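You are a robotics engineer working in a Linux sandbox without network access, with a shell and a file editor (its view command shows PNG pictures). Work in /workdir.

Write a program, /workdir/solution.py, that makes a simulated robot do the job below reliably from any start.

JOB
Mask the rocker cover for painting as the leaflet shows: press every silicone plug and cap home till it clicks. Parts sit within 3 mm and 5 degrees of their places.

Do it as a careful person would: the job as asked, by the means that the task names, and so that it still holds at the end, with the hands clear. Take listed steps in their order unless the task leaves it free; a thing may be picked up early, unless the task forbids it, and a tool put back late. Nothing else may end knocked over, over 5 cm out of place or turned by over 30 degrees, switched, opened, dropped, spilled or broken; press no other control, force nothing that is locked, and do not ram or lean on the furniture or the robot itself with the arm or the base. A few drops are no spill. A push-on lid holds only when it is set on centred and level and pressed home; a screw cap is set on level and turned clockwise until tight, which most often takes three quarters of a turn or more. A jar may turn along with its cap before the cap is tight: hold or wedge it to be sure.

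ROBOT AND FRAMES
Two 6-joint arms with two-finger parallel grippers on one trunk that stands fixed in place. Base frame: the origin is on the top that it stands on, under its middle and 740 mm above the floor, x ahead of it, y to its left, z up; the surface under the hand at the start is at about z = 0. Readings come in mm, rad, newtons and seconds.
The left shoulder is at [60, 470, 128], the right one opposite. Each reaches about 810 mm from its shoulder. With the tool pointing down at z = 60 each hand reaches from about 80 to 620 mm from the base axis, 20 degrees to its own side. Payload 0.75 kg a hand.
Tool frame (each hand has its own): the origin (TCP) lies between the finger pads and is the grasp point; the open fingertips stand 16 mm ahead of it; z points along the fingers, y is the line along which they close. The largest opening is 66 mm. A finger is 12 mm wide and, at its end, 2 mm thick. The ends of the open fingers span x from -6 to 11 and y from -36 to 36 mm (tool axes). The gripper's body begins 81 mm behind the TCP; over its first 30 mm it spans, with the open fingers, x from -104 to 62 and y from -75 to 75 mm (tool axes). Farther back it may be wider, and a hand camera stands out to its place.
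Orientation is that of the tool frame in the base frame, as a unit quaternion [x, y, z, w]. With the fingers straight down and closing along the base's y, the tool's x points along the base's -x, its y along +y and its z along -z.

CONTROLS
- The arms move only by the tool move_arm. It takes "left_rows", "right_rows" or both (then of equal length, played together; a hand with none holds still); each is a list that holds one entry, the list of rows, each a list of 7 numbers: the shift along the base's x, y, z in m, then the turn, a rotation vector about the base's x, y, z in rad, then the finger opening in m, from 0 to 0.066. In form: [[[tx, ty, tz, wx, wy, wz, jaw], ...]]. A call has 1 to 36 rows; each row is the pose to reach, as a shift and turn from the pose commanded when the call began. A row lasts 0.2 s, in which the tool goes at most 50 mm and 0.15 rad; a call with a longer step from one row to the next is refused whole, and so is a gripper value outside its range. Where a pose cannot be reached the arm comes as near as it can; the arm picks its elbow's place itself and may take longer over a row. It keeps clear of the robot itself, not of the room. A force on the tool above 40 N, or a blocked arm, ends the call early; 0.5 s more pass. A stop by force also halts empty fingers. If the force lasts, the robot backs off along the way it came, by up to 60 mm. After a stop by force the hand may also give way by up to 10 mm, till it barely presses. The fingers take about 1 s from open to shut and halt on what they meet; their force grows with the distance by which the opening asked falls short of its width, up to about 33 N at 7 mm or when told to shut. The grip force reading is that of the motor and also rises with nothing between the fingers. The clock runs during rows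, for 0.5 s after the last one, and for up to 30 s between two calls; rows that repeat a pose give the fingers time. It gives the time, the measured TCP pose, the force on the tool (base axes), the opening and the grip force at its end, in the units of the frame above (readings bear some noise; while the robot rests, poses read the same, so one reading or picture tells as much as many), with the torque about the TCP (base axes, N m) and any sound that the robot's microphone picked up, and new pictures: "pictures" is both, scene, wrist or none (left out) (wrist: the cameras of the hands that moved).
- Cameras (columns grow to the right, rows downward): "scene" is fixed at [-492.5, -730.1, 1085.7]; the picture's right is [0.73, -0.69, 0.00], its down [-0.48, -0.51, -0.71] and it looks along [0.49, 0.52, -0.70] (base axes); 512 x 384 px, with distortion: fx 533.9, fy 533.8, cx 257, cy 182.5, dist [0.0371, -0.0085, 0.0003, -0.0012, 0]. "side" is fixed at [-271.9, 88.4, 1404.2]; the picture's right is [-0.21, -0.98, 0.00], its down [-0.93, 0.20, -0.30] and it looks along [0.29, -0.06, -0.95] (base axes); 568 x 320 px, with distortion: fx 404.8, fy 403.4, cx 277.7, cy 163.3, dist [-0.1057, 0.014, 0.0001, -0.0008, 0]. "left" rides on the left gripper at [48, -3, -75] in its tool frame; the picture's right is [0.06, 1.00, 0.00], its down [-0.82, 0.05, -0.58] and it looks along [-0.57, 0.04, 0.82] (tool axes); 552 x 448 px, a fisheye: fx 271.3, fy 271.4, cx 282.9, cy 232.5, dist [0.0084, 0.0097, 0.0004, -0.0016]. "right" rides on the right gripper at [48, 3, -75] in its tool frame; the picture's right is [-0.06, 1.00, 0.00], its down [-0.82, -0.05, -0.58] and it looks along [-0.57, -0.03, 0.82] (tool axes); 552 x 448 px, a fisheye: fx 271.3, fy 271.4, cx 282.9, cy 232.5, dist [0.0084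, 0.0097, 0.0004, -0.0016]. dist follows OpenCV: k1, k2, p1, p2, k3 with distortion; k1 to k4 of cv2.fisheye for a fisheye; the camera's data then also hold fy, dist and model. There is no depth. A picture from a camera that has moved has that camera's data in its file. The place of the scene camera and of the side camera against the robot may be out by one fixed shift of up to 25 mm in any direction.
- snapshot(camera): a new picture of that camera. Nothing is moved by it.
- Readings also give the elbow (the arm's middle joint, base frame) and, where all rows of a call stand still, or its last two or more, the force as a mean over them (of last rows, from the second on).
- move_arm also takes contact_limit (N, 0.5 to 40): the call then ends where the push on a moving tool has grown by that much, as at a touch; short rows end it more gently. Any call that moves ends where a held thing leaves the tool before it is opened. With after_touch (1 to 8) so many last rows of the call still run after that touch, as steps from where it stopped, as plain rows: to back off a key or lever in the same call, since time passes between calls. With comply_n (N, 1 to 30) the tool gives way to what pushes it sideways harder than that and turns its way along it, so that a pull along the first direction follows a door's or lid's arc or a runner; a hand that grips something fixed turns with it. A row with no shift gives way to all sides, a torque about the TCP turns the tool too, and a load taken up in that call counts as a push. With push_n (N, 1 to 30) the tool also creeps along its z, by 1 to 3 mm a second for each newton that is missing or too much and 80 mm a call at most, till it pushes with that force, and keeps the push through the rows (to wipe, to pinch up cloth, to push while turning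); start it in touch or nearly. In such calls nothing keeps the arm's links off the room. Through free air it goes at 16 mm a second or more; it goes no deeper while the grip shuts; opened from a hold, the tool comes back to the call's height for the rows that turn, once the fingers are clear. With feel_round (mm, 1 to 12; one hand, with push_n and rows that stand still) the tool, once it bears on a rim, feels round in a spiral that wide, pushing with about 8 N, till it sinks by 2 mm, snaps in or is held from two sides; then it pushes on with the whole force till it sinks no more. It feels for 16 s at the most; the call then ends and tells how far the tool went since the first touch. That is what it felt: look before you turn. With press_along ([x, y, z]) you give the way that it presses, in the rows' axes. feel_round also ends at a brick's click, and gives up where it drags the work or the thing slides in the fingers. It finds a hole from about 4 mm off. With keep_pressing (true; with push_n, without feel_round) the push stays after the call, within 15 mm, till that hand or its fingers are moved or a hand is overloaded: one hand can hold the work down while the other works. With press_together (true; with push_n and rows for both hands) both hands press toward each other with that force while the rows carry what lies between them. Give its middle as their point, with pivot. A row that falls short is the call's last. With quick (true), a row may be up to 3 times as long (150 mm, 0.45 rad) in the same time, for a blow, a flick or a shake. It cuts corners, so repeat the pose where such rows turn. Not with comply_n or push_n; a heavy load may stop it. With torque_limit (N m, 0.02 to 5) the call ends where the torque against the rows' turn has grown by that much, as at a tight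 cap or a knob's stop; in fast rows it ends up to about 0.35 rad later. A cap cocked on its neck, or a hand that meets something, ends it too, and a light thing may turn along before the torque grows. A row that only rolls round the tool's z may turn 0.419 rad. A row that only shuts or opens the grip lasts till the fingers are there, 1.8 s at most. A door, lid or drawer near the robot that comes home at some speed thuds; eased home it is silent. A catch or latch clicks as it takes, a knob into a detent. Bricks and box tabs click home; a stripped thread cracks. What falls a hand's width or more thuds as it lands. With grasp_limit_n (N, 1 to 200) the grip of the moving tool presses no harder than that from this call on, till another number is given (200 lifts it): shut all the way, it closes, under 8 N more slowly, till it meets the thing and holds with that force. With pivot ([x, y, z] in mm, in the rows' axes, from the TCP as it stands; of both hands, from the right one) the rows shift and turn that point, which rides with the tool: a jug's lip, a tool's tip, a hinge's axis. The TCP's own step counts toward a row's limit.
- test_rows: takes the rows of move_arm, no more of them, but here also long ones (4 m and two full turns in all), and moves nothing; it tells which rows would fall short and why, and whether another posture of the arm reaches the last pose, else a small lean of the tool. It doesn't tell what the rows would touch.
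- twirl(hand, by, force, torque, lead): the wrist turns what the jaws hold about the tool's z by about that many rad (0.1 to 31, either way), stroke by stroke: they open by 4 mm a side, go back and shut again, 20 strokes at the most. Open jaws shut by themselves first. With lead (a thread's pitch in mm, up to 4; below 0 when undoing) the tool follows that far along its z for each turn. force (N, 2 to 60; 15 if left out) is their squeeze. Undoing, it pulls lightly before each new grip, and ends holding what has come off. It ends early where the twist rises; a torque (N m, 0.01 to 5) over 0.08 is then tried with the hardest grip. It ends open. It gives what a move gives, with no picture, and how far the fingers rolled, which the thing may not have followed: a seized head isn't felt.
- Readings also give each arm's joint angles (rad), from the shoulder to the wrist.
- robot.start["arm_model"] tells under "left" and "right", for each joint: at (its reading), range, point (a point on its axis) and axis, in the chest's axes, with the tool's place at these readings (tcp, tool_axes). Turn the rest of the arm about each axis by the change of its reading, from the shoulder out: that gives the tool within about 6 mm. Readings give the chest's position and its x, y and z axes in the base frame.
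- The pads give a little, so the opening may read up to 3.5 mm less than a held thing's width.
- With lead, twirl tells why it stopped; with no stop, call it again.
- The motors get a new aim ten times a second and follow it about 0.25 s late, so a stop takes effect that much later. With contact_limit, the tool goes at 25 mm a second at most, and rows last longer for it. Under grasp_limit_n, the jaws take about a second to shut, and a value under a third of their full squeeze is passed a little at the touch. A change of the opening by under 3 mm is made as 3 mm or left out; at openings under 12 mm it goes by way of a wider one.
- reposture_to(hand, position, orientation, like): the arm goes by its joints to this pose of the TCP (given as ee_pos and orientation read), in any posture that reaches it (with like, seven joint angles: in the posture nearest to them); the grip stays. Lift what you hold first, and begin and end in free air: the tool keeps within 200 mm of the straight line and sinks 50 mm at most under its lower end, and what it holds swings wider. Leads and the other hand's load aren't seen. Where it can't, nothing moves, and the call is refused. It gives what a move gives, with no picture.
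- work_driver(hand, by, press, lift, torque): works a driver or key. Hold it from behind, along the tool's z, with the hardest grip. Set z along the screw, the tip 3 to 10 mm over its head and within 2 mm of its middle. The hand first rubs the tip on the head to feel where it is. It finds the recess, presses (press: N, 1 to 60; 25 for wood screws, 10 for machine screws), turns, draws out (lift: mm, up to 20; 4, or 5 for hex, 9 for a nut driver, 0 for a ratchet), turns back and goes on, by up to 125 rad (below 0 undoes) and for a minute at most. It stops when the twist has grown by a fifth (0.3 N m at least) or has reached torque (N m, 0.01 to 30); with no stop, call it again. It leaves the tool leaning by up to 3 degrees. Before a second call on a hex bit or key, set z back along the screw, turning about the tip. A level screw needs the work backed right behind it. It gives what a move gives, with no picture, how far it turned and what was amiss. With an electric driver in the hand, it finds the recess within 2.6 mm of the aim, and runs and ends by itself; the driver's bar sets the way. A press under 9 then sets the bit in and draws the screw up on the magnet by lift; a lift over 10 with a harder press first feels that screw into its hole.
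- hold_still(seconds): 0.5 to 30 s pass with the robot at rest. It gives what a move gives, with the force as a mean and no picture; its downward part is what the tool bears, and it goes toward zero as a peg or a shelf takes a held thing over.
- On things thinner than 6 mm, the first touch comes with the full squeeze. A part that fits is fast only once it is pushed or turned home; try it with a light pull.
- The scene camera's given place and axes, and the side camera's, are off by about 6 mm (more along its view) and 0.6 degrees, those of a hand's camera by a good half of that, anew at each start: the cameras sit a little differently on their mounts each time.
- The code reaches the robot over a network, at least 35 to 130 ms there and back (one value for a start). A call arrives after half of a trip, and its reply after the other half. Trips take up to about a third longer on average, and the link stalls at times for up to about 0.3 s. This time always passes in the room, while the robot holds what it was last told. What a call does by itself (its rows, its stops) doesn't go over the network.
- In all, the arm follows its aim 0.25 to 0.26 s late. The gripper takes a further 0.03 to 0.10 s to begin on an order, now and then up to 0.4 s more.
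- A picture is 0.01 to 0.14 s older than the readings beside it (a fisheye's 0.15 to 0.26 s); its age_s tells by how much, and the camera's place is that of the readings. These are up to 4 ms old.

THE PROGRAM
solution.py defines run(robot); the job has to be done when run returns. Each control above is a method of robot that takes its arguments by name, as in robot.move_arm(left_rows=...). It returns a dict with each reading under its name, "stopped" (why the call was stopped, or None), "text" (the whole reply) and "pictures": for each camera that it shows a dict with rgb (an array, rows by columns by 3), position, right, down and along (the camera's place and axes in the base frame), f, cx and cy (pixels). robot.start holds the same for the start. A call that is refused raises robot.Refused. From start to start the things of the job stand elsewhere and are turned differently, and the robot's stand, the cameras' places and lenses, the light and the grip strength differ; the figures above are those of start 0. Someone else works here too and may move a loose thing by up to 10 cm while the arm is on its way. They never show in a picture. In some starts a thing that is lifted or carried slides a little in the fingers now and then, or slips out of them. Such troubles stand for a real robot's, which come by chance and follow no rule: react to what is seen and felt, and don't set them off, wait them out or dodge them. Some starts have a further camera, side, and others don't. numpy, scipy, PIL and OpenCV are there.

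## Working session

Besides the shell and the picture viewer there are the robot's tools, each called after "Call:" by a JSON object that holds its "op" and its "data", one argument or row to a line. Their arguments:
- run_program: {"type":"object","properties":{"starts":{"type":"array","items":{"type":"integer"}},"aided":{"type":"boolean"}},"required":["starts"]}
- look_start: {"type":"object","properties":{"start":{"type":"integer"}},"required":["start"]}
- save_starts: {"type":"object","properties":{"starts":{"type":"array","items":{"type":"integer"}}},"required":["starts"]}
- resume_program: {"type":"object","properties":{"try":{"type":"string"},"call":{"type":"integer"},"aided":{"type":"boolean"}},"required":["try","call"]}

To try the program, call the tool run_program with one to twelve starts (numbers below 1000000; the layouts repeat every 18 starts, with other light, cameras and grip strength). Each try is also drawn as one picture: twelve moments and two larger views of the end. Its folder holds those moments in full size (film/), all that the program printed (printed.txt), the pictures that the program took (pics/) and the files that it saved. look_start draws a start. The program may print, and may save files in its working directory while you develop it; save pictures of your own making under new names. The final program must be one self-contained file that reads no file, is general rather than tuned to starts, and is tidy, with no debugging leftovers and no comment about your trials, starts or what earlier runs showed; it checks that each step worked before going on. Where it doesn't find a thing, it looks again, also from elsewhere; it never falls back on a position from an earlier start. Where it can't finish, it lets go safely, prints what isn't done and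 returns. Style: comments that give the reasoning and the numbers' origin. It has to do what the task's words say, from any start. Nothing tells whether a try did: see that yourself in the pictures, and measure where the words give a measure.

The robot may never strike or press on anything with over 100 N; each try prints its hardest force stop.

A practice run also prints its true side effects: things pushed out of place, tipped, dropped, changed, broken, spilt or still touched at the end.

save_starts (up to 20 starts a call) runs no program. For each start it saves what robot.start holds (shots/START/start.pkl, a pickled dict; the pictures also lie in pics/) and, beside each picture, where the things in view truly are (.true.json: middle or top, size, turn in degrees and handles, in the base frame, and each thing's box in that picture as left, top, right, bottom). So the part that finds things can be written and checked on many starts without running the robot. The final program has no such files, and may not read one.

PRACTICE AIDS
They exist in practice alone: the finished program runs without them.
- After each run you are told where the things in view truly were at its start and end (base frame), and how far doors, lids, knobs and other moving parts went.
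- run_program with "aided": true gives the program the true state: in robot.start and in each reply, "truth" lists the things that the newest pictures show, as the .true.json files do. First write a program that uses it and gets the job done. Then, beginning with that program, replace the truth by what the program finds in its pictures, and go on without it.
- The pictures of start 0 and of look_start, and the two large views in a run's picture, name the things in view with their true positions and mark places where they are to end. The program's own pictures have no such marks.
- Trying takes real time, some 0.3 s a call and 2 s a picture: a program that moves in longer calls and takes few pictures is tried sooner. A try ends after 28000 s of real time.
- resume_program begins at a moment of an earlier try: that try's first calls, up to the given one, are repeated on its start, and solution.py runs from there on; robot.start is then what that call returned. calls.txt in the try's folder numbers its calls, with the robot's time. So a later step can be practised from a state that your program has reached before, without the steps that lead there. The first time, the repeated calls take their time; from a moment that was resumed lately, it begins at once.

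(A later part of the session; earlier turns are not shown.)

```bash
cd /workdir; cat src/i_look.py src/j_grip.py
```

```text
# ---------------------------------------------------------------------------
# Choosing where to look from
# ---------------------------------------------------------------------------
def in_sight(terrain, eyes, targets):
    """For each eye and target, whether the line between them clears what stands about."""
    rays = unit(eyes[..., None, :] - targets)
    points = targets[:, None] + rays[..., None, :] * np.array([8, 15, 25, 40, 60, 85, 120.0])[:, None]
    return terrain.gap(points, 0) > 0


def viewpoints(arm, terrain, targets, nearest, farthest, random):
    """Clear postures in which the hand's camera faces the targets.  Returns them,
    the camera's places, and which targets each has in the part of the picture that
    the open fingers leave free: a band before their tips, and the gap between them."""
    n = 3000
    R = hand_axes(random.uniform(-np.pi, np.pi, n), random.uniform(-0.7, 1.1, n))
    ray = unit(np.c_[-np.tan(random.uniform(0.05, 0.6, n)), random.uniform(-0.25, 0.25, n), np.ones(n)])
    eyes = targets[random.integers(len(targets), size=n)] - apply(R, ray) * random.uniform(nearest, farthest, (n, 1))
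    th = arm.calibration.angles(R, eyes - R @ arm.calibration.mount[1])
    good = np.flatnonzero(strain(arm, th) < 0.6)
    good = good[terrain.travel_gap(arm, th[good]) > 0]
    local = unit(targets - eyes[good, None]) @ R[good]
    bearing, aside = np.arctan2(-local[..., 0], local[..., 2]), np.abs(local[..., 1])
    return th[good], eyes[good], (bearing > -0.1) & np.where(bearing < 0.38, aside < 0.62, (bearing < 0.9) & (aside < 0.24))


def sight_information(eyes, targets, shown):
    """What a picture tells about each target's place: much across the line of sight
    and nothing along it, falling with the square of the distance (1 at 200 mm)."""
    rays = eyes[..., None, :] - targets
    weight = shown * 200.0 ** 2 / (rays ** 2).sum(-1)
    rays = unit(rays)
    return weight[..., None, None] * (np.eye(3) - rays[..., :, None] * rays[..., None, :])


def steep_enough(eyes, targets):
    """From under 35 degrees, parts hide one another; the worth of a view rises up to 55."""
    return np.clip((unit(eyes[..., None, :] - targets)[..., 2] - 0.55) / 0.27, 0, 1)
# ---------------------------------------------------------------------------
# Choosing how to take a part, and how to stand over a place.  A part is pinched
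# across its top end.  Its slant in the fingers is also the hand's lean when it is
# seated, so a lying part is taken with a lean one way and seated with one the other.
# ---------------------------------------------------------------------------
LEANS = np.radians(np.arange(-45, 61, 5.0))        # beyond these the hand meets the bench
HEADINGS = np.radians(np.arange(0, 360, 12.0))
LET_GO = 8.0                                       # mm by which the jaws open beyond a part


@dataclass
class Room:
    """Two maps: of what must not be touched, and of that together with the loose parts."""
    firm: Terrain
    cluttered: Terrain

    def awkwardness(self, arm, R, p, narrow, wide):
        """The cost of tool poses in which the jaws go between two openings: about 1 for each
        thing that is tight, more if a loose part gets nudged, infinite for one that won't do."""
        th = arm.calibration.angles(R, p)
        cost = strain(arm, th) + 0.3 * strain(arm, arm.calibration.angles(R, p + 60 * UP))
        for setback in arm.setbacks:
            cost += 2.5 * np.exp(-np.nan_to_num(((th - setback) ** 2).sum(1)) / 0.35 ** 2)
        ok = np.flatnonzero(np.isfinite(cost))
        hand = np.minimum(self.cluttered.hand_gap(R[ok], p[ok]), self.cluttered.forearm_gap(arm, th[ok]))
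        cost[ok] += np.where(hand > 4, np.maximum(0, 1.4 - hand / 10), np.inf)
        ok = np.flatnonzero(np.isfinite(cost))
        R, p = R[ok], p[ok]
        firm = np.minimum(self.firm.finger_gap(R, p, wide, 1), self.firm.finger_gap(R, p, narrow, 0))
        tight, nudge = (np.clip(-self.cluttered.finger_gap(R, p, wide, margin), 0, 8) / 8 for margin in (3, 1))
        cost[ok] += np.where(firm > 0, 0.7 * tight + 4 * np.sqrt(nudge), np.inf)
        return cost


def grasps(arm, part, room):
    """Ways to take a part: their costs, tool poses and openings, and the part's slant
    in the fingers, which is NaN if it can only be laid down again from that hold."""
    kind, axis = part.kind, part.axis
    level = unit(np.cross(UP, axis) + [1e-9, 0, 0])
    around = circle((0, 0, 0), 1.0, 24)[:, :2] @ np.array([level, np.cross(axis, level)])
    pinches = [(around[np.abs(around[:, 2]) < 0.2], kind.length - depth, 2 * kind.r_top) for depth in (6, 9)]
    if abs(axis[2]) < 0.3:         # end to end, for a part that lies along a wall
        pinches.append((np.array([[1.0], [-1.0]]) * np.cross(level, UP), kind.length / 2, kind.length + 2))
    found = []
    for (y, height, width), clear in itertools.product(pinches, (4.5, 2.5)):
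        x = unit(np.cross(y, UP))
        R = (np.stack([x, y, np.cross(x, y)], -1)[:, None] @ hand_axes(0.0, LEANS)).reshape(-1, 3, 3)
        p = part.at(height) - R @ PAD
        jaw = min(width + 2 * clear, JAW_OPEN)
        # Where the fingertips would meet the ground, they take the part higher up.
        lift = np.maximum(0, 0.6 - np.minimum(room.firm.finger_gap(R, p, jaw, 1), room.firm.finger_gap(R, p, width - 4, 0)))
        overlap = part.at(height)[2] - placed(FINGER_POINTS, R, p)[..., 2].min(1) - lift
        p = p + lift[:, None] * UP
        cost = room.awkwardness(arm, R, p, width - 4, jaw) + 0.1 * lift + 0.2 * (4.5 - clear)
        cost += np.where(overlap > 2.5, 0.02 * (kind.length - height), np.inf)
        slant = np.arctan2(-R[..., 0] @ axis, -R[..., 2] @ axis) + (np.nan if height == kind.length / 2 else 0)
        found.append((cost, R, p, np.full(len(p), jaw), slant))
    return [np.concatenate(column) for column in zip(*found)]


def hold_of(part, R, p):
    """The part in the frame of the tool."""
    return part.moved(R.T, -R.T @ p)


def width_in_jaws(hold):
    return np.ptp(replace(hold, flattened=(0, 0, 0)).outline()[:, 1])


def seatings(arm, hold, home, room):
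    """Costs and tool poses, for all headings, that put a held part's tip at `home`, upright."""
    x = unit(np.cross([0, 1, 0], hold.axis))
    upright = np.array([x, np.cross(hold.axis, x), hold.axis])
    R = about(2, HEADINGS) @ upright
    p = home - R @ hold.at(0)
    return room.awkwardness(arm, R, p, 2 * hold.kind.r_top - 4, 2 * hold.kind.r_top + LET_GO), R, p


def seating_costs(arm, kind, home, room):
    """For each of the LEANS as slant, the cost of the best heading.  Upright pushes are the
    stiffest, and a tip on the camera's side of the fingers is best seen."""
    costs = []
    for slant in LEANS:
        axis = np.array([-np.sin(slant), 0, -np.cos(slant)])
        hold = Part(kind, PAD - (kind.length / 2 - 7) * axis, axis)
        costs.append(np.sort(seatings(arm, hold, home, room)[0])[:3].mean() + 0.8 * (slant - 0.3) ** 2)
    return np.minimum(costs, 99)


def cost_at(slant, costs):
    return np.nan_to_num(np.interp(slant, LEANS, costs, left=99, right=99), nan=99)


def resting_leans(kind, axes):
    """For parts held with these axes (tool frame): how far from lying at rest each would
    be (rad) at each lean that the bench allows.  A plug lies with its wide end higher."""
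    rise = np.arcsin(np.clip(axes @ hand_axes(0.0, LEANS[1:-1])[:, 2].T, -1, 1))
    return np.abs(rise - np.arctan2(kind.r_top - kind.r_tip, kind.length))


def layings(arm, hold, room, random):
    """Costs and tool poses that lay a held part on a bare spot of the bench."""
    n = 1500
    spots = np.c_[random.uniform(-140, 260, n), np.sign(arm.linkage.shoulder[1]) * random.uniform(100, 430, n), np.zeros(n)]
    spots = spots[room.cluttered.height(spots, 40) == 0]
    off_rest = resting_leans(hold.kind, hold.axis)
    lean = random.choice(np.flatnonzero(off_rest < off_rest.min() + 0.1), len(spots))
    R = hand_axes(random.choice(HEADINGS, len(spots)), LEANS[1:-1][lean])
    p = spots - R @ hold.centre
    p[:, 2] -= placed(np.r_[hold.outline(), FINGER_POINTS], R, p)[..., 2].min(1) - 1.0
    width = width_in_jaws(hold)
    return room.awkwardness(arm, R, p, width - 4, width + LET_GO) + 3 * off_rest[lean], R, p


def watch_postures(watcher, terrain, screens, R, p, target, holder_eye, random):
    """Postures in which the other hand's camera sees a part that is held in the pose (R, p),
    and their merits.  It should look across the line of sight of the holder's own camera."""
    th, eyes, shown = viewpoints(watcher, terrain, target[None], 130, 290, random)
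    rays, distance = unit(eyes - target), np.linalg.norm(eyes - target, axis=1)
    hand = placed(np.concatenate([HAND_POINTS, *both_fingers(FINGER_POINTS, 20.0)]), R, p) - target
    along = rays @ hand.T
    aside = np.sqrt(np.maximum((hand ** 2).sum(1) - along ** 2, 0)) + 99 * (along < 25)
    free = np.clip(aside.min(1) / 30, 0, 1) * shown[:, 0] * in_sight(screens, eyes, target[None])[:, 0]
    crosswise = np.abs(np.cross(unit(rays * [1, 1, 0]), unit((holder_eye - target) * [1, 1, 0]))[:, 2])
    # From 20 to 45 degrees up, both a part's tilt and the rims of the bores show well.
    elevation = 1 - 2 * np.maximum(0, np.abs(rays[:, 2] - 0.52) - 0.17)
    return th, 3 * free * (0.45 + 0.55 * crosswise) * elevation * (180 / np.maximum(distance, 180))
```

```bash
cd /workdir; cat src/k_job.py; cat src/l_job.py
```

```text
# ---------------------------------------------------------------------------
# The job
# ---------------------------------------------------------------------------
class Trouble(Exception):
    """A step did not go as planned; the caller may try another way."""


class Workshop:
    """The robot together with what it knows of the bench.  The world frame is the
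    one that the cover had when it was first seen."""

    def __init__(self, robot):
        self.robot = robot
        self.arms = [Arm(robot, side) for side in ("left", "right")]
        self.random = np.random.default_rng(1)
        self.cover, self.boards, self.leaflet = make_cover(), make_boards(), make_leaflet()
        self.corner = None
        self.loose = []            # parts that lie about
        self.filled = {}           # the part on each place that has one
        self.views = []            # the pictures of the first look round
        self.surveyed = False

    def other(self, arm):
        return self.arms[arm is self.arms[0]]

    # -- the map ------------------------------------------------------------
    def fixed_solids(self):
        solids = self.cover.solids() + self.corner.solids()
        for board in self.boards:
            solids += board.solids() if board.found else []
        if self.leaflet.found:
            solids += self.leaflet.solids()
        else:                      # it may stand anywhere behind the cover
            solids += [step + [FLANGE[0], 0, 0] for step in leaflet_steps(0, 340)]
        shoulders = [arm.calibration.shoulder() * [1, 1, 0] for arm in self.arms]
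        for foot in shoulders:     # plate, waist and shoulder
            solids += [circle(foot + z * UP, r) for r, z in ((103, 22), (76, 80), (60, 175))]
        mast = np.mean([foot - arm.linkage.shoulder * [1, 1, 0] for foot, arm in zip(shoulders, self.arms)], 0)
        return solids + [circle(mast + 90 * UP, 50), circle(mast + [-10, 0, 900], 32)]

    def terrain(self, arm, parts=None, postures=None):
        """The map for one arm's moves, with these loose parts and the other arm in these postures."""
        other = self.other(arm)
        solids = self.fixed_solids()
        for th in [other.th] if postures is None else postures:
            solids += arm_solids(other, th)
        if not self.surveyed:      # a part upright on a board is 44 mm high
            solids.append(corners((-300, -500, 0), (300, 500, 46)))
        parts = [*(self.loose if parts is None else parts), *self.filled.values()]
        return Terrain(solids + [part.outline() for part in parts])

    def room(self, arm, without=None):
        return Room(self.terrain(arm, []), self.terrain(arm, [part for part in self.loose if part is not without]))

    # -- moving and looking -------------------------------------------------
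    def travel(self, arm, goal, terrain=None, **options):
        path = route(arm, terrain or self.terrain(arm), arm.th, goal)
        if path is None:
            raise Trouble(f"no clear way for the {arm.side} arm")
        arm.move(path, **options)

    def home(self, arm):
        """High, before its own shoulder: there the arm is clear of everything."""
        return hand_axes(0.0, 0.0), np.array([280, 0.9 * arm.linkage.shoulder[1], 280])

    def park(self, arm):
        goal = arm.linkage.angles(*self.home(arm))
        if np.abs(goal - arm.th).max() > 0.1:
            self.travel(arm, goal, hold=0)

    def view(self, arm):
        """The arm's picture from where it now rests."""
        picture = arm.reply["pictures"].pop(arm.side, None) or self.robot.snapshot(camera=arm.side)["pictures"][arm.side]
        view = View(picture, arm.th, arm.jaw, arm.gains)
        view.arm = arm
        view.hide_fingers(arm.calibration.mount)
        view.R, view.p = arm.calibration.camera(arm.th)
        LOG_VIEW(view)
        return view

    def go_to_best(self, arm, candidates, merit, terrain):
        """Goes to the best of these postures that can be reached, and takes a picture."""
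        merit = merit - 0.05 * np.abs(candidates - arm.th).max(1) - 0.1 * strain(arm, candidates)
        for k in np.argsort(-merit)[:6]:
            path = route(arm, terrain, arm.th, candidates[k])
            if path is not None:
                return arm.move(path, picture=True)
        raise Trouble(f"the {arm.side} camera cannot get a view")

    def look(self, arm, candidates, merit, terrain):
        self.go_to_best(arm, candidates, merit, terrain)
        return self.view(arm)

    # -- getting started ----------------------------------------------------
    def raise_arms(self):
        start = self.robot.start
        for arm in self.arms[::-1]:
            picture = start["pictures"][arm.side]
            R, p = arm.linkage.pose(arm.th)
            stated = Rotation.from_matrix(np.stack([picture[k] for k in ("right", "down", "along")], 1)).as_matrix()
            views = [View(picture, arm.th, arm.jaw)]
            R_home, p_home = self.home(arm)
            t = np.linspace(0, 1, 8)[1:, None]
            arm.move(arm.linkage.angles(turn(t * turn_between(R_home, R)) @ R, p + t * (p_home - p)), picture=True)
            views.append(View(arm.reply["pictures"][arm.side], arm.th, arm.jaw))
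            arm.calibration.mount = fit_mount(views, R.T @ stated, R.T @ (picture["position"] - p))
            arm.home_view = self.view(arm)
            arm.gains = arm.home_view.gains = white_balance(arm.home_view)
            self.views.append(arm.home_view)

    def find_cover(self):
        """Looks down from high up, short of where the leaflet could be, till the cover shows."""
        arm = self.arms[0]
        for x, y, heading in ((245, 100, -0.7), (230, 60, -0.3), (265, 130, -1.2), (250, 20, 0.0),
                              (250, 200, -1.0), (260, 120, 0.0), (220, 150, -1.6), (270, 60, -0.9)):
            arm.move([arm.linkage.angles(hand_axes(heading, 0.0), np.array([x, y, 210.0]))], picture=True)
            view = self.view(arm)
            covariance = track_cover(view, self.cover, self.filled) if search_cover(view) else None
            if covariance is not None:
                arm.calibration.add(view.th, view.R, view.p, covariance)
                self.other(arm).calibration.stand_with(arm.calibration)
                self.views.append(view)
                # Till it has been seen, the side wall is taken to touch the left arm's foot.
                self.corner = make_corner((400, arm.calibration.shoulder()[1] + 110))
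                arm.wall_y = self.corner.p[1]
                return
        raise Trouble("the rocker cover is not to be seen")

    def learn_from(self, view):
        calibration = view.arm.calibration
        if len(calibration.sightings) < 3:
            search_cover(view)
        covariance = track_cover(view, self.cover, self.filled)
        if covariance is not None:
            calibration.add(view.th, view.R, view.p, covariance)
        self.views.append(view)

    def calibrate(self, arm):
        """Looks at the cover in postures as unlike one another as can be."""
        terrain = self.terrain(arm)
        marks = np.array([(*xy, kind.z_mouth + 1) for kind, xy in PLACES])
        tried = [arm.th]
        while len(arm.calibration.sightings) < 6:
            if len(tried) > 14:
                raise Trouble(f"the {arm.side} camera does not make out the cover")
            th, eyes, shown = viewpoints(arm, terrain, marks, 170, 240, self.random)
            steep = unit(eyes - marks.mean(0))[:, 2]
            unlike = np.linalg.norm((th[:, None] - tried) * [1, 1.5, 1.5, 1, 1, 0.5], axis=-1).min(1)
            # The first views, with the arm's errors still unknown, must show all bores from above.
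            boldness = 0.1 if len(arm.calibration.sightings) < 2 else 0.7
            merit = 1.5 * np.minimum(shown.mean(1), 0.9 - 0.4 * boldness) + np.minimum(steep, 1 - 0.3 * boldness)
            self.learn_from(self.look(arm, th, merit + boldness * np.minimum(unlike, 1), terrain))
            tried.append(arm.th)

    def survey(self, arm, targets, count, nearest=190, farthest=270, known=()):
        """Takes pictures, each from where it adds most to what is known of the targets."""
        terrain = self.terrain(arm)
        screens = Terrain(self.fixed_solids())

        def worth(eyes, shown):
            return sight_information(eyes, targets, shown * in_sight(screens, eyes, targets) * steep_enough(eyes, targets))

        views = list(known)
        for _ in range(count):
            so_far = 0.03 * np.eye(3) + sum(worth(view.p, view.shows(targets)) for view in views)
            th, eyes, shown = viewpoints(arm, terrain, targets, nearest, farthest, self.random)
            views.append(self.look(arm, th, np.linalg.slogdet(so_far + worth(eyes, shown))[1].mean(1), terrain))
        return views[len(known):]

    def locate(self, thing, views, span, swing):
        """Finds a big thing in those views that show most of where it last was."""
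        outline = placed(thing.edges[:, :3], thing.R, thing.p)
        views = sorted(views, key=lambda v: -v.shows(outline).sum() / np.sqrt(np.linalg.norm(v.p - thing.p)))
        return thing.locate(views[:8], span, swing)

    def take_stock(self, views, around, radius):
        """Brings the list of loose parts up to date within `radius` mm of a point."""
        for part in list(self.loose):
            showing = [view for view in views if view.shows(part.outline()).mean() > 0.6]
            if np.linalg.norm((part.centre - around)[:2]) < radius and len(showing) >= 2:
                self.loose.remove(part)
                fit = fit_part(part, showing, 3.0)
                self.loose += [fit] if fit.support > 0.55 else []
        # The leaflet shows parts in their colours, so it is walled off.
        ground = Terrain(self.fixed_solids() + [solid + 500 * UP for solid in self.leaflet.solids()])
        for kind in KINDS:
            if any((kind, xy) not in self.filled for xy in kind.places):
                self.loose += find_parts(kind, views, ground, around, radius, [*self.loose, *self.filled.values()])
        self.loose = [at_rest(part, ground) for part in self.loose]

    def start(self):
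        """Calibrates both arms on the cover, and maps the bench on both sides of it."""
        self.raise_arms()
        self.find_cover()
        sides = []
        for arm, side in zip(self.arms, (1, -1)):
            self.calibrate(arm)
            cells = np.array([(x, side * y, 15.0) for x in range(-130, 171, 30) for y in range(180, 441, 30)])
            sides.append((self.survey(arm, cells, 7), cells.mean(0)))
            for view in sides[-1][0]:
                self.learn_from(view)
            self.park(arm)
        for view in self.views:
            view.R, view.p = view.arm.calibration.camera(view.th)
            view.covariance = CALIBRATED
        for board in self.boards:
            self.locate(board, self.views, (40, 40), 0.3)
        self.locate(self.leaflet, self.views, (70, 150), 0.3)
        self.corner.locate([self.arms[0].home_view], (90, 120), 0)
        self.arms[0].wall_y = self.corner.p[1]
        for views, middle in sides:
            self.take_stock(views, middle, 300)
        self.surveyed = True


@dataclass
class Plan:
    """How to take a part; with no place, it is only to be laid down in a better way."""
    cost: float
    arm: Arm
    part: Part
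    place: tuple
    R: np.ndarray
    p: np.ndarray
    jaw: float


class Job(Workshop):
    def __init__(self, robot):
        super().__init__(robot)
        self.holder = self.hold = self.place = None      # the arm, its part (tool frame), where that is to go

    def open_places(self, kind):
        return [xy for xy in kind.places if (kind, xy) not in self.filled]

    def home_of(self, kind, xy):
        """Where the tip of a seated part is."""
        return self.cover.R @ np.r_[xy, kind.z_home] + self.cover.p

    def nearest_arm(self, point):
        return min(self.arms, key=lambda arm: np.linalg.norm(arm.calibration.shoulder() - point))

    def rise(self, arm, picture=False):
        """Straight up, till the arm is free to travel."""
        R, p = arm.pose()
        way = way_up(arm, self.terrain(arm), R, p)
        if way is None:
            way = arm.line(R, p + 40 * UP)
        if len(way) > 1:
            arm.move(way, step=12, picture=picture)

    # -- finding parts again ------------------------------------------------
    def look_round(self, around, radius, count):
        arm = self.nearest_arm(around)
        self.park(self.other(arm))
        cells = np.r_[around[:2], 15.0] + np.concatenate([circle((0, 0, 0), r * radius, 10) for r in (0.15, 0.5, 0.85)])
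        self.take_stock(self.survey(arm, cells, count, 130 + 0.4 * radius, 200 + 0.4 * radius), around, radius)

    def look_into(self, cap):
        """Tells a cap's open end from its closed one, by a close look at either."""
        arm = self.nearest_arm(cap.centre)
        self.park(self.other(arm))
        terrain, screens = self.terrain(arm), self.terrain(arm, [part for part in self.loose if part is not cap])
        th, eyes, shown = viewpoints(arm, terrain, cap.centre[None], 105, 170, self.random)
        facing = unit(eyes - cap.centre) @ cap.axis
        free = np.where(facing > 0, *(in_sight(screens, eyes, cap.at(h)[None])[:, 0] for h in (cap.kind.length, 0)))
        merit = 3 * np.abs(facing) * free * shown[:, 0] * 120 / np.linalg.norm(eyes - cap.centre, axis=1)
        arm.jaw_aim = JAW_OPEN
        view = self.look(arm, th, merit, terrain)
        seen = fit_part(cap, [view], 5.0, (1.5, 0.05))
        is_open = end_in_view(seen, view) if seen.support > 0.5 else None
        if is_open is None:
            cap.failures += 1
            self.look_round(cap.centre, 60, 3)
        else:
            cap.end_seen = True
            if is_open == (cap.axis @ (view.p - cap.centre) > 0):
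                cap.axis = -cap.axis

    # -- taking a part ------------------------------------------------------
    def plans(self, arm, parts, places):
        """For each part and place, this arm's best way to get the one to the other."""
        kind, room = parts[0].kind, self.room(arm)
        tables = [seating_costs(arm, kind, self.home_of(kind, xy), room) for xy in places]
        for part in parts:
            own = Room(room.firm, self.terrain(arm, [other for other in self.loose if other is not part]))
            cost, R, p, jaw, slant = grasps(arm, part, own)
            detour = 3 + 2 * part.relaid + 3 * resting_leans(kind, part.axis @ R).min(1)
            for xy, table in zip(places, tables):
                direct, indirect = cost_at(slant, table), detour + table.min()
                total = cost + np.minimum(direct, indirect) + part.failures
                for k in np.argsort(total)[:8]:
                    if total[k] < 50 and way_up(arm, room.cluttered, R[k], p[k]) is not None:
                        yield Plan(total[k], arm, part, xy if direct[k] < indirect[k] else None, R[k], p[k], jaw[k]), xy
                        break

    def choose(self, kind):
        """Shares the places out among the parts, so that the hard places get the handy
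        parts, and begins with the easiest pair, which makes room for the others."""
        parts, places = [part for part in self.loose if part.kind is kind], self.open_places(kind)
        costs, best = np.full((len(parts), len(places)), 99.0), {}
        for arm in self.arms:
            near = [part for part in parts if np.linalg.norm(part.centre - arm.calibration.shoulder()) < 640]
            if near:
                self.park(self.other(arm))
            for plan, xy in self.plans(arm, near, places) if near else ():
                pair = parts.index(plan.part), places.index(xy)
                if plan.cost < costs[pair]:
                    costs[pair], best[pair] = plan.cost, plan
        LOG_COSTS(costs)
        pairs = [pair for pair in zip(*linear_sum_assignment(costs)) if pair in best]
        return best[min(pairs, key=lambda pair: costs[pair])] if pairs else None

    def pick(self, plan):
        arm, part = plan.arm, plan.part
        terrain = self.terrain(arm)
        way = way_up(arm, terrain, plan.R, plan.p)
        arm.jaw_aim = JAW_OPEN
        self.travel(arm, way[-1], terrain, picture=True)
        # This view counts as exact: the part is wanted where this arm, errors and all, finds it.
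        view = self.view(arm)
        view.covariance = np.zeros((6, 6))
        seen = fit_part(part, [view], 5.0, (1.5, 0.07))
        others = [other for other in [*self.loose, *self.filled.values()] if other is not part]
        LOG_PICK(plan, view, seen, strangers(view, others + [seen], part.centre, 60))
        if (seen.support < 0.45 or np.linalg.norm(seen.centre - part.centre) > 5
                or strangers(view, others + [seen], part.centre, 60) > 60):
            part.failures += 1
            self.look_round(part.centre, 110, 4)
            return
        swing = about(2, np.cross(part.axis, seen.axis)[2])
        R, p = swing @ plan.R, seen.centre + swing @ (plan.p - part.centre)
        arm.jaw_aim = plan.jaw
        arm.move(arm.line(R, p + 10 * (len(way) - 1) * UP))
        arm.setbacks.append(way[0])        # withdrawn once the part is in the fingers
        if not arm.can_reach(arm.line(R, p)):
            return
        for height in (part.kind.r_top + 10, 0):
            arm.reach(R, p + height * UP, tolerance=1.0 if height else 0.7)
        arm.grip(0)
        hold = hold_of(seen, *arm.pose())
        hold.centre[1] = 0                 # the fingers have centred it
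        if not 0.4 < arm.jaw / width_in_jaws(hold) < 1.2:      # a hollow cap gives by nearly half
            LOG_NOTE("jaw", arm.jaw)
            arm.grip(plan.jaw)
            self.rise(arm)
            part.failures += 1
            self.look_round(part.centre, 60, 3)
            return
        LOG_NOTE("jaw", arm.jaw)
        if part.kind.cap and abs(hold.axis[1]) < 0.5:      # it shows about 1 mm wider than the jaws read
            hold.flattened = np.array([0, max(0, 1 - (arm.jaw + 1) / (2 * part.kind.r_top)), 0])
        arm.setbacks.pop()
        self.loose.remove(part)
        self.holder, self.hold, self.place = arm, hold, plan.place
        self.rise(arm)

    def lay_down(self):
        """Lays the held part on a bare spot, turned so that it can be taken and seated from there."""
        arm, hold, kind = self.holder, self.hold, self.hold.kind
        self.park(self.other(arm))
        room = self.room(arm)
        table = np.min([seating_costs(arm, kind, self.home_of(kind, xy), room) for xy in self.open_places(kind)], 0)
        cost, R, p = layings(arm, hold, room, self.random)
        options = []
        for k in np.argsort(cost)[:25]:
            way = way_up(arm, room.cluttered, R[k], p[k]) if np.isfinite(cost[k]) else None
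            if way is not None:
                laid = at_rest(hold.moved(R[k], p[k]), room.firm, 0.4, 12)
                again, *_, slant = grasps(arm, laid, room)
                options.append((cost[k] + (again + cost_at(slant, table)).min(), k, way, laid))
        if not options:
            raise Trouble(f"there is no room to lay the {kind.name} down")
        total, k, way, laid = min(options, key=lambda option: option[0])
        LOG_NOTE("lay", cost[k], total, laid.centre, laid.axis)
        self.travel(arm, way[-1], room.cluttered)
        for height in (30, 8, 0):
            arm.move(arm.line(R[k], p[k] + height * UP), step=8)
        arm.grip(width_in_jaws(hold) + LET_GO)
        self.holder = self.hold = None
        self.loose.append(replace(laid, relaid=laid.relaid + 1, flattened=(0, 0, 0)))
        self.rise(arm)
        self.look_round(laid.centre, 50, 3)

    # -- seating it ---------------------------------------------------------
    def stand_over(self, arm, hold, home):
        """Brings the held part over its place, and the other hand's camera to watch it there."""
        watcher, kind = self.other(arm), hold.kind
        self.park(watcher)
        room = self.room(arm)
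        screens = Terrain(self.fixed_solids() + [part.outline() for part in self.filled.values()])
        cost, R, p = seatings(arm, hold, home, room)
        mouth = home + (kind.z_mouth - kind.z_home + 3) * UP
        options = []
        for k in np.argsort(cost)[:12:2]:
            way = way_up(arm, room.cluttered, R[k], p[k]) if cost[k] < cost.min() + 1.5 else None
            if way is not None:
                terrain = self.terrain(watcher, postures=[way[0], way[-1]])
                over = p[k] + mouth - home
                th, merit = watch_postures(watcher, terrain, screens, R[k], over, mouth,
                                           over + R[k] @ arm.calibration.mount[1], self.random)
                options.append((cost[k] - np.max(merit - 0.1 * strain(watcher, th), initial=-9), k, way, terrain, th, merit))
        if not options:
            return False
        total, k, way, terrain, th, merit = min(options, key=lambda option: option[0])
        LOG_NOTE("over", cost[k], merit.max(initial=0), np.degrees([np.arctan2(-hold.axis[0], -hold.axis[2]), HEADINGS[k]]))
        self.travel(arm, way[-1], room.cluttered)
        arm.move(arm.line(R[k], p[k] + mouth - home + 17 * UP), step=10, picture=True)
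        watcher.jaw_aim = JAW_OPEN
        self.go_to_best(watcher, th, merit, terrain)
        return True

    def both_views(self, arm, home):
        """Pictures of both hands, with their poses taken from the cover itself."""
        views = [self.view(arm), self.view(self.other(arm))]
        views[1].hide_hand(*arm.pose(), arm.jaw)
        tracked = [track_cover(view, self.cover, self.filled, least=0.35) is not None for view in views]
        if not any(tracked):
            raise Trouble("the cover is not where it was")
        return views

    def measure(self, arm, hold, home):
        """The held part as both cameras see it.  Put into the tool's frame by the joint
        readings, it takes up whatever error these still have."""
        views = self.both_views(arm, home)
        R, p = arm.pose()
        best = None
        for slip in (0, 0.3, -0.3):
            guess = hold.moved(about(1, slip), PAD - about(1, slip) @ PAD).moved(R, p)
            fit = fit_part(guess, views, 6.0, (5.0, 0.15))
            best = fit if best is None or fit.support > best.support else best
            if best.support > 0.6:
                break
        LOG_HELD(self, arm, hold, views, best, home)
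        if best.support < 0.3:
            raise Trouble(f"the {hold.kind.name} is not to be seen in the fingers")
        return hold_of(best, R, p)

    def seat(self):
        arm, kind, xy = self.holder, self.hold.kind, self.place
        home = self.home_of(kind, xy)
        if not self.stand_over(arm, self.hold, home):
            self.place = None
            return
        gap = 20
        for _ in range(6):
            hold = self.hold = self.measure(arm, self.hold, home)
            R, p = arm.pose()
            part = hold.moved(R, p)
            tilt, aside = np.cross(part.axis, UP), np.linalg.norm((part.at(0) - home)[:2])
            R = turn(tilt) @ R if np.linalg.norm(tilt) > 0.02 else R
            p = home - R @ hold.at(0)
            if gap == 3 and aside < 0.7 and np.linalg.norm(tilt) < 0.04:
                break
            gap = 3 if aside < 6 and np.linalg.norm(tilt) < 0.1 else 12
            over = p + (kind.z_mouth - kind.z_home + gap) * UP
            arm.reach(R, over, hold.at(0), tolerance=0.4)
        R = arm.pose()[0]
        clicked = arm.press(R, home - R @ hold.at(0), hold.at(0), (7, 13, 19, 25, 31))
        LOG_PRESSED(self, arm, hold, home, clicked)
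        arm.grip(2 * kind.r_top + LET_GO)
        self.holder = self.hold = None
        seated = replace(hold, centre=home + kind.length / 2 * UP, axis=UP, flattened=(0, 0, 0))
        self.filled[kind, xy] = seated
        self.rise(arm, picture=True)
        views = self.both_views(arm, home)
        seen = fit_part(seated, views, 6.0, (5.0, 0.15))
        LOG_SEATED(self, views, seen, seated, clicked)
        self.park(self.other(arm))

    # -- the whole of it ----------------------------------------------------
    def step(self, kind):
        if self.hold is not None:
            return self.seat() if self.place else self.lay_down()
        unsure = [part for part in self.loose if part.kind is kind and kind.cap and not part.end_seen]
        if unsure:
            return self.look_into(unsure[0])
        plan = self.choose(kind)
        if plan is None:
            raise Trouble(f"no {kind.name} is within reach")
        self.pick(plan)

    def fill(self, kind):
        for _ in range(6 * len(kind.places) + 6):
            if not self.open_places(kind):
                return
            self.step(kind)
```

```bash
cd /workdir; cat dev/xl.py dev/e15.py dev/e16.py dev/mk.sh dev/notes.sh dev/lib2.py dev/sub.py dev/p1.py dev/h2.py dev/m3.py; ls runs
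```

```text
import pickle,time,os,traceback
np.set_printoptions(precision=2,suppress=True,linewidth=190)
LOG=[]; EV=[]; D=np.pi/180; QUIET=False
def LOG_VIEW(v): v.truth=v.arm.reply.get('truth'); v.t=v.arm.reply['t']; v.index=len(LOG); v.R0,v.p0=v.R,v.p; LOG.append(v)
def fm(a): return np.round(np.asarray(a,float),1).tolist()
def LOG_NOTE(*a): print('   ',*[x if isinstance(x,str) else np.round(x,2) for x in a])
def LOG_FIND(*a): pass
def LOG_COSTS(c): print('  costs',fm(c))
def LOG_END(cap,view,sign,d,u): EV.append(('end',view.index,cap.kind.name,cap.centre,cap.axis,sign,d,u)); print('  end',cap.kind.name[:3],'v%d sup %.2f sign %d facing %.2f dark %.2f uneven %.2f'%(view.index,cap.support,sign,abs(cap.axis@unit(view.p-cap.centre)),d,u))
def LOG_PICK(plan,view,seen,st):
    P=plan.part; EV.append(('pick',view.index,P.kind.name,seen.centre,seen.axis))
    print('PICK',P.kind.name[:3],'t%.0f v%d cost %.1f'%(view.t,view.index,plan.cost),fm(P.centre),'az%.2f'%P.axis[2],'->',plan.place,'lean %.0f'%(np.arcsin(-plan.R[2,0])/D),'sup %.2f'%seen.support,'d',fm(seen.centre-P.centre),'str %.0f'%st)
def LOG_MISS(arm,R,p,point=PAD): print('      miss',fm(arm.miss(R,p,point)),'%.1f'%(np.linalg.norm(turn_between(R,arm.pose()[0]))/D))
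def LOG_HELD(W,arm,hold,views,fit,home):
    R,p=arm.pose(); g=hold.moved(R,p); EV.append(('held',[v.index for v in views],hold.kind.name,g.centre,g.axis,fit.centre,fit.axis,home,fit.flattened,[(k.name,xy) for k,xy in W.filled]))
    print('  held v%d'%views[0].index,[getattr(v,'cover_fit',None) for v in views],'sup',np.round(fit.supports,2),'tip',fm(fit.at(0)-home),'tilt',fm(fit.axis[:2]/D),'chg',fm(fit.at(0)-g.at(0)),fm((fit.axis-g.axis)[:2]/D),'sd',fm(np.sqrt(np.diag(fit.covariance))[:5]*[1,1,1,57,57]))
def LOG_PRESS(arm,f,R,p,point): print('      F',f,fm(-arm.miss(R,p,point)),fm(arm.reply[arm.side+'_ft_force']),'%.1f'%arm.jaw,arm.reply['stopped'] or '','SNAP' if 'snap' in arm.reply['text'] else '')
def LOG_PRESSED(W,arm,hold,home,clicked):
    if not clicked: W.measure(arm,hold,home)
def LOG_SEATED(W,views,seen,seated,clicked):
    EV.append(('seated',[v.index for v in views],seen.kind.name,seen.centre,seen.axis))
    print('  SEATED' if clicked else '  NOCLICK','v%d'%views[0].index,[getattr(v,'cover_fit',None) for v in views],np.round(seen.supports,2),fm(seen.centre-seated.centre),fm(seen.axis[:2]/D),'cover',fm(views[1].p-views[1].p0))
def xdump(robot,W):
    keep=lambda v:{k:x for k,x in v.__dict__.items() if k not in('arm','smooth','warmth','colours','contours')}|{'side':v.arm.side}
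    pickle.dump(dict(start=robot.start,log=[keep(v) for v in LOG],ev=EV,moves=MOVES,cal={A.side:A.calibration.__dict__|{'linkage':None} for A in W.arms}),open('log.pkl','wb'))
MOVES=[]
class Spy:
    def __init__(s,r): s.r=r; s.start=r.start; s.Refused=r.Refused; s.snapshot=r.snapshot
    def test_rows(s,**k):
        o=s.r.test_rows(**k)
        if 'every row is in reach' not in o['text']: print('TEST',o['text'][:400])
        return o
    def move_arm(s,**k):
        o=s.r.move_arm(**k); MOVES.append((k,{a:b for a,b in o.items() if a not in('pictures','truth')}))
        if o['stopped'] or 'out of reach' in o['text'] or ('heard' in o['text'] and 'snap' not in o['text']): print('  !!',o['stopped'],[l for l in o['text'].split('\n') if 'heard' in l or 'reach' in l])
        return o
def run(robot):
    W=Job(Spy(robot)); t0=time.time(); import sys; out=sys.stdout; sys.stdout=open('notes.txt','w',buffering=1)
    try:
        W.start(); print([(p.kind.name[:3],round(p.support,2)) for p in W.loose])
        for kind in KINDS[3:]: W.fill(kind)
        for A in W.arms: W.park(A)
    except Exception: traceback.print_exc(file=sys.stdout); print(W.arms[0].reply['text'][-300:],W.arms[1].reply['text'][-300:])
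    finally: xdump(robot,W)
    sys.stdout=out; print(len(W.filled),time.time()-t0)
def run(robot):
    W=Job(Spy(robot)); W.raise_arms(); rec=[]; rng=np.random.default_rng(0)
    for A,s in zip(W.arms,(1,-1)):
        for y,h,l in ((230,-0.8,0.0),(200,0.3,-0.5),(130,-1.4,0.4),(90,-0.5,0.2),(10,-2.2,0.3),(-60,-1.2,0.7),(-130,-1.3,0.8)):
            th=A.linkage.angles(hand_axes(s*h,l),np.array([235,s*y,200.]))
            if not np.isfinite(strain(A,th)): continue
            A.move([th]); A.move([th]); base=A.th.copy(); aim=base.copy(); seq=[]
            amp=np.array([12,45,28,25,20,25])*1e-3
            for f in (-1,0,0.5,1,1.2,1.4,0.7,0,-0.5,-1,-1.2,-1.4,0):
                new=base+f*amp; A.play([(new+aim)/2,new,new,new],aim); aim=new; seq.append((new,A.th.copy()))
            rec.append((A.side,base,A.linkage.weight_torque(base),np.array(seq)))
        A.move([A.linkage.angles(*W.home(A))])
    pickle.dump(rec,open('fr.pkl','wb'))
#!/bin/bash
cd /workdir; cat src/[a-y]_*.py dev/xl.py dev/$1.py > solution.py
#!/bin/bash
# compact view of a run's notes
tail -n +2 /workdir/runs/$1*/notes.txt | grep -v -E "^(chest|right_|left_|left joints|right joints|th:)" | sed -E 's/, /,/g; s/np.float64//g' | awk '/^ +miss/{sub(/^ +miss /,""); printf "%s ", $1; m=1; next} /^ +F /{sub(/^ +/,""); printf "%s | ", $0; m=1; next} {if(m) print ""; m=0; print}' | cut -c1-${2:-260}
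import glob,pickle,sys,time,types
for _f in sorted(glob.glob('/workdir/src/[a-y]_*.py'))+['/workdir/dev/xl.py']: exec(compile(open(_f).read(),_f,'exec'))
from mont import mont
_s=open('/workdir/dev/lib.py').read(); exec(_s[_s.index('def mkview'):_s.index('import time,types')])
KN={k.name:k for k in KINDS}
RUNS=[f'018_start{s}' for s in (18,20,22,25,27,31,35)]
def offline(run,stock=True):
    P,V=load(run); W=Job(types.SimpleNamespace(start=P['start']))
    for A in W.arms:
        lk=A.linkage; A.calibration.__dict__.update(P['cal'][A.side]); A.calibration.linkage=lk; A.th=lk.angles(*W.home(A))
    for A,v0 in zip(W.arms,(V[1],V[0])): A.gains=white_balance(v0)
    for v in V: v.arm=W.arms[v.side=='right']; v.gains=v.arm.gains; v.contours={}; v.covariance=v.__dict__.get('covariance',CALIBRATED)
    n=max(i for i,v in enumerate(V[:45]) if all(u.side=='right' for u in V[i-9:i+1]) and i>12)+1 if len(V)>45 else len(V)
    W.views=V[:n]; W.corner=make_corner((400,W.arms[0].calibration.shoulder()[1]+110)); W.ev=P.get('ev')
    for b in W.boards: W.locate(b,W.views,(40,40),0.3)
    W.locate(W.leaflet,W.views,(70,150),0.3); W.corner.locate([V[1]],(90,120),0); W.arms[0].wall_y=W.corner.p[1]
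    if stock:
        for s,sd in (('left',1),('right',-1)): W.take_stock([v for v in W.views if v.side==s][-7:],np.array([20,sd*300.,15]),300)
    W.surveyed=True
    return W,V
def sub(path,*pairs):
    path='/workdir/'+path; s=open(path).read()
    for a,b in pairs:
        assert s.count(a)==1,(path,a,s.count(a))
        s=s.replace(a,b)
    open(path,'w').write(s)
from lib2 import *
for run in RUNS:
    W,V=offline(run); print(run,len(W.loose),W.arms[0].calibration.shoulder().round()); t0=time.time()
    import lib2; lib2.LOG_COSTS=lambda c:None
    out=[]
    for k in KINDS:
        while W.open_places(k) and any(p.kind is k for p in W.loose):
            pl=W.choose(k)
            if pl is None: out.append(k.name[:3]+' NONE'); break
            h=hold_of(pl.part,pl.R,pl.p)
            out.append('%s %.1f az%.1f sl%.0f%s'%(k.name[:3],pl.cost,pl.part.axis[2],np.arctan2(-h.axis[0],-h.axis[2])/D,'' if pl.place else ' RELAY'))
            W.loose.remove(pl.part); xy=pl.place or W.open_places(k)[0]; W.filled[k,xy]=Part(k,W.home_of(k,xy)+k.length/2*UP,UP)
    print('  ',' | '.join(out),'%.0fs'%(time.time()-t0))
from lib2 import *
W,V=offline(sys.argv[1],False); ims=[]
want=[int(a) for a in sys.argv[2:]]
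for e in W.ev:
    if e[0]=='held' and e[1][0] in want:
        k=KN[e[2]]; fit=Part(k,e[5],e[6],flattened=e[8])
        for i in e[1]:
            v=V[i]; half=int(36*271/np.linalg.norm(v.p-fit.centre)); z=max(1,round(140/half))
            im,f=crop(v,v.project(fit.centre),half,z); raw=im.copy()
            dots(im,f(v.project(silhouette(fit.outline(),v.p)+v.p)),(255,0,255),1.2)
            dots(im,f(v.project(v.p+100*v.contour(k)[0])),(0,255,255),0.7)
            for c in cv2.findContours(v.hidden,cv2.RETR_LIST,cv2.CHAIN_APPROX_NONE)[0]: dots(im,f(c[::2,0].astype(float)),(255,255,255),0.5)
            ims+= [cv2.resize(raw,(280,280)),cv2.resize(im,(280,280))]
mont(ims,'/workdir/v/a.png',4)
from m1 import *
np.set_printoptions(precision=0,linewidth=200)
R=[r for r in track(sys.argv[1])['right'] if r['aims'] is not None]
last=np.zeros(6); prev=None; rows=[]
for r in R:
    if prev is not None and len(r['aims'])>=4 and len(r['aims'])<9:
        want=r['aims'][-1]-prev['aims'][-1]; lead=r['aims'][-2]-r['aims'][-1]; got=r['th']-r['th0']
        if np.abs(want).max()<0.06 and np.abs(want[1:3]).max()>0.001: print('%.0f'%r['t'],'g%.1f'%r['g'][1],'|'.join('%s w%4.0f l%4.0f err%4.0f'%('R' if want[j]*last[j]<0 else ' ',1e3*want[j],1e3*lead[j],1e3*(got[j]-want[j])) for j in (0,1,2,4)))
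    d=r['th']-r['th0']; last=np.where(np.abs(d)>0.0015,np.sign(d),last); prev=r
002_start7
003_start7
004_start7
005_start7
006_start7
007_start7
008_start7
009_start7
010_start7
011_start7
012_start7
013_start7
014_start7
015_start0
015_start10
015_start13
015_start3
016_start0
017_start18
018_start18
018_start20
018_start22
018_start25
018_start27
018_start31
018_start35
019_start22
020_start22
021_start22
022_start22
022_start3
022_start7
023_start22
023_start7
024_start22
```

```bash
cd /workdir; dev/notes.sh 024 330 | head -90; cd dev; python3 h2.py 024_start22 111 113 124 126 128
```

```text
  end ora v29 sup 0.86 sign 1 facing 0.85 dark 0.52 uneven 0.09
  end ora v30 sup 0.82 sign 1 facing 0.87 dark 0.52 uneven 0.06
  costs [[3.3,3.3],[3.1,3.1]]
PICK ora t146 v31 cost 3.1 [80.0,-286.1,21.2] az0.00 -> None lean 5 sup 0.88 d [0.4,0.3,0.4] str 0
[3.1,1.2,0.4] [-0.6,-0.2,0.2] [0.3,0.3,-0.3] 
    jaw 10.4
    lay 0.02 0.41 [ 141.92 -391.81    9.17] [ 0.31 -0.95  0.  ]
  costs [[3.3,3.3],[0.4,0.4]]
PICK ora t192 v35 cost 0.4 [143.0,-390.4,9.2] az0.00 -> (48,-130) lean -40 sup 0.92 d [-0.2,0.6,-0.5] str 0
[4.1,-0.1,2.2] [-2.4,0.5,-1.2] [3.3,-0.6,0.6] [-1.8,0.5,0.3] [-0.0,-0.5,1.1] 
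    jaw 9.9
    over 0.0 2.13 [ 48.77 108.  ]
  held v36 [(212,308),(173,247)] sup [0.7  0.66] tip [-0.1,-0.2,40.8] tilt [0.3,-0.7] chg [-0.6,-0.3,-1.5] [0.7,-0.5] sd [0.2,0.3,0.2,1.4,1.0]
[1.4,-0.1,2.3] [0.4,-0.1,-2.7] [0.3,0.4,0.5] [-0.8,0.1,0.6] 
  held v38 [(153,250),(169,245)] sup [0.57 0.44] tip [1.1,1.3,23.3] tilt [-0.4,-3.6] chg [0.5,0.7,0.1] [-0.8,-2.7] sd [0.2,0.3,0.2,1.7,1.3]
[-0.4,-0.7,-0.7] [0.8,0.4,0.8] [0.7,0.4,0.0] [-0.6,-0.8,-0.6] 
  held v40 [(148,239),(169,244)] sup [0.52 0.54] tip [-1.6,-0.9,23.4] tilt [1.3,0.4] chg [0.1,-0.4,0.2] [1.2,0.3] sd [0.2,0.3,0.2,1.8,1.1]
[-1.8,0.1,0.6] [-0.4,-0.4,-0.3] [2.0,0.1,-0.6] [-1.1,0.6,0.1] 
  held v42 [(149,236),(172,241)] sup [0.48 0.52] tip [0.8,0.0,23.3] tilt [-1.8,1.4] chg [0.4,-0.4,0.0] [-2.0,1.4] sd [0.2,0.3,0.2,1.6,1.2]
[0.5,-0.6,-0.2] [-0.5,-0.1,-0.1] [0.9,0.3,0.2] [-0.4,0.3,0.6] 
  held v44 [(153,247),(170,240)] sup [0.42 0.55] tip [0.0,0.4,23.3] tilt [0.9,0.3] chg [-0.2,-0.2,-0.0] [1.1,0.6] sd [0.2,0.3,0.2,1.8,1.1]
F 0 [2.1,4.1,18.1] [-2.0,-2.5,24.1] 10.4   | F 7 [2.0,4.7,17.6] [-3.9,-1.9,32.0] 10.1   | F 13 [1.9,3.7,15.0] [-2.9,0.5,37.1] 10.1   | F 19 [2.3,1.7,10.1] [-2.4,3.3,38.6] 9.9   | 
  !! stopped in row 3 (right hand): the force on the tool passed its limit at 43 N (the readings are from after the stop); the commanded pose is now the measured one []
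F 25 [1.9,0.5,7.4] [-0.8,-0.2,3.0] 9.9 stopped in row 3 (right hand): the force on the tool passed its limit at 43 N (the readings are from after the stop); the commanded pose is now the measured one  | 
  held v46 [(122,194),(168,237)] sup [0.49 0.36] tip [1.4,0.9,19.1] tilt [-1.0,5.3] chg [-0.5,0.3,11.8] [-0.1,4.9] sd [0.3,0.4,0.3,2.5,1.6]
  NOCLICK v48 [(269,360),(162,223)] [0.32 0.27] [0.2,1.4,3.8] [9.8,10.3] cover [0.3,-0.4,5.2]
  costs [[3.3]]
PICK ora t278 v50 cost 3.3 [-45.9,-340.1,9.2] az0.00 -> None lean 45 sup 0.67 d [-0.0,-0.5,2.5] str 122
  costs [[4.3]]
PICK ora t308 v55 cost 4.3 [-46.1,-339.9,9.2] az0.00 -> None lean 45 sup 0.61 d [-0.2,-0.5,1.9] str 84
  costs [[5.3]]
PICK ora t330 v60 cost 5.3 [-45.7,-339.7,9.2] az0.00 -> None lean 45 sup 0.69 d [-0.3,-1.0,2.7] str 129
  costs [[6.3]]
PICK ora t356 v65 cost 6.3 [-46.0,-340.2,9.2] az0.00 -> None lean 45 sup 0.73 d [-0.0,-0.7,2.7] str 114
  costs [[7.3]]
PICK ora t381 v70 cost 7.3 [-45.7,-340.0,9.2] az0.00 -> None lean 45 sup 0.80 d [-0.3,-1.2,2.9] str 148
  costs [[8.3]]
PICK ora t410 v75 cost 8.3 [-45.4,-340.1,9.2] az0.00 -> None lean 45 sup 0.62 d [-0.8,-0.4,1.6] str 89
  costs [[9.3]]
PICK ora t441 v80 cost 9.3 [-46.0,-339.9,9.2] az0.00 -> None lean 45 sup 0.72 d [-0.2,-0.8,2.6] str 131
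  costs [[10.3]]
PICK ora t466 v85 cost 10.3 [-46.0,-340.2,9.2] az0.00 -> None lean 45 sup 0.65 d [-0.6,-0.5,2.3] str 109
  costs [[11.3]]
PICK ora t488 v90 cost 11.3 [-45.5,-339.9,9.2] az0.00 -> None lean -30 sup 0.87 d [-0.6,-0.1,0.4] str 0
TEST right hand would fall short: row 8 (row 8: the arm would meet the robot's body; short by 11.0 mm and 0.0 rad; no clear posture reaches the last pose from here; it does with the tool turned by [-0.052,0.227,0.122] rad about the base axes)
  costs [[11.3]]
PICK ora t498 v91 cost 11.3 [-45.5,-339.9,9.2] az0.00 -> None lean 45 sup 0.63 d [-1.0,-0.5,1.9] str 95
  costs [[12.4]]
PICK ora t530 v96 cost 12.4 [-45.5,-339.9,9.2] az0.00 -> None lean 50 sup 0.70 d [-0.4,-1.3,2.8] str 169
  costs [[13.4]]
PICK ora t553 v101 cost 13.4 [-45.8,-339.7,9.2] az0.00 -> None lean 50 sup 0.49 d [-0.4,-0.7,3.2] str 118
  end gre v106 sup 0.60 sign 1 facing 0.90 dark 0.38 uneven 0.06
  end gre v107 sup 0.76 sign 1 facing 0.98 dark 1.03 uneven 0.01
  end gre v108 sup 0.65 sign 1 facing 0.89 dark 0.44 uneven 0.05
  end gre v109 sup 0.53 sign -1 facing 0.77 dark 0.04 uneven 0.98
  costs [[0.5,0.5,0.5,0.5],[0.2,0.2,0.1,0.1],[0.7,0.7,0.6,0.5],[0.5,0.5,0.5,0.5]]
PICK gre t602 v110 cost 0.1 [3.8,-237.7,23.7] az1.00 -> (48,45) lean 15 sup 0.84 d [-0.7,0.1,1.1] str 0
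[0.8,0.5,0.1] [-0.6,0.2,-0.2] 
    jaw 11.3
    over 0.0 1.77 [15.91 72.  ]
  held v111 [(218,262),(230,335)] sup [0.44 0.66] tip [-1.6,0.0,42.8] tilt [1.4,15.3] chg [-0.3,-1.7,1.8] [1.6,15.7] sd [0.5,0.5,0.3,4.9,3.1]
[0.6,0.8,-3.3] [1.2,1.7,5.9] [-1.8,-1.1,-3.5] [0.8,1.0,1.8] 
  held v113 [(176,256),(245,335)] sup [0.55 0.63] tip [0.2,2.0,29.9] tilt [-1.2,-12.7] chg [0.3,0.8,-1.5] [-1.1,-12.6] sd [0.3,0.4,0.2,1.6,1.5]
[-0.9,1.9,3.8] [-0.7,-2.8,-3.9] [1.4,2.7,4.0] [-0.6,-1.3,-1.8] 
  held v115 [(196,263),(242,335)] sup [0.68 0.71] tip [0.8,-0.0,30.8] tilt [-0.1,-1.3] chg [-0.3,-0.6,0.2] [-0.1,-1.0] sd [0.2,0.3,0.3,1.4,1.4]
[0.4,1.3,2.5] [0.9,-1.3,-0.9] [0.5,0.9,0.2] [-0.6,-0.3,-0.2] 
  held v117 [(197,276),(235,333)] sup [0.45 0.69] tip [-0.4,0.2,19.9] tilt [-0.4,-0.4] chg [0.1,0.7,0.2] [-0.3,-0.7] sd [0.3,0.4,0.3,2.4,2.2]
F 0 [0.1,0.2,1.4] [0.4,0.9,10.0] 11.3   | F 7 [-0.1,0.2,0.4] [-1.0,-0.7,14.5] 11.3  SNAP | 
  SEATED v119 [(198,215),(225,317)] [0.74 0.73] [0.0,-0.2,0.4] [0.0,0.6] cover [-0.6,0.3,1.3]
  costs [[0.5,0.5,0.5],[0.7,1.1,0.5],[0.5,0.5,0.5]]
PICK gre t674 v121 cost 0.5 [67.5,-249.7,17.9] az0.00 -> (4,134) lean -45 sup 0.90 d [-1.8,1.2,0.3] str 0
[0.4,-0.9,0.2] [0.7,0.1,-0.7] [-1.4,-0.3,-1.9] [1.5,0.5,0.9] [-0.9,0.2,-0.7] 
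    jaw 7.8
    over 0.0 2.27 [ 44.22 120.  ]
  held v122 [(107,211),(146,226)] sup [0.58 0.79] tip [0.4,-0.3,41.9] tilt [0.3,1.7] chg [0.6,0.4,-1.2] [0.8,2.6] sd [0.3,0.4,0.2,3.2,1.9]
[0.5,-0.2,4.8] [-0.2,0.4,-4.4] [1.3,0.4,2.0] [-0.3,-0.3,1.9] 
  held v124 [(100,269),(110,187)] sup [0.18 0.49] tip [1.3,4.7,23.2] tilt [0.4,-10.9] chg [0.9,3.4,0.7] [0.6,-10.6] sd [0.4,0.6,0.2,3.6,2.7]
[-1.0,1.0,2.5] [0.1,-0.9,-5.6] [1.0,1.7,3.7] [-0.8,-1.2,-0.2] 
  held v126 [(123,210),(135,210)] sup [0.19 0.43] tip [0.4,-1.9,29.3] tilt [-7.5,-1.6] chg [0.4,-2.2,-0.3] [-7.6,-1.7] sd [0.6,0.7,0.3,4.2,4.0]
[1.4,0.7,5.0] [-0.1,-2.3,-4.7] [-0.3,0.7,-0.7] [-0.5,0.2,-1.8] 
  held v128 [(121,206),(120,193)] sup [0.25 0.3 ] tip [0.6,-6.9,28.2] tilt [-6.1,25.6] chg [0.1,-6.4,1.2] [-6.5,25.4] sd [0.3,0.4,0.5,4.2,2.7]
Traceback (most recent call last):
  File "solution.py",line 1904,in run
    for kind in KINDS[3:]: W.fill(kind)
                           ~~~~~~^^^^^^
  File "solution.py",line 1863,in fill
    self.step(kind)
    ~~~~~~~~~^^^^^^
  File "solution.py",line 1850,in step
    return self.seat() if self.place else self.lay_down()
```

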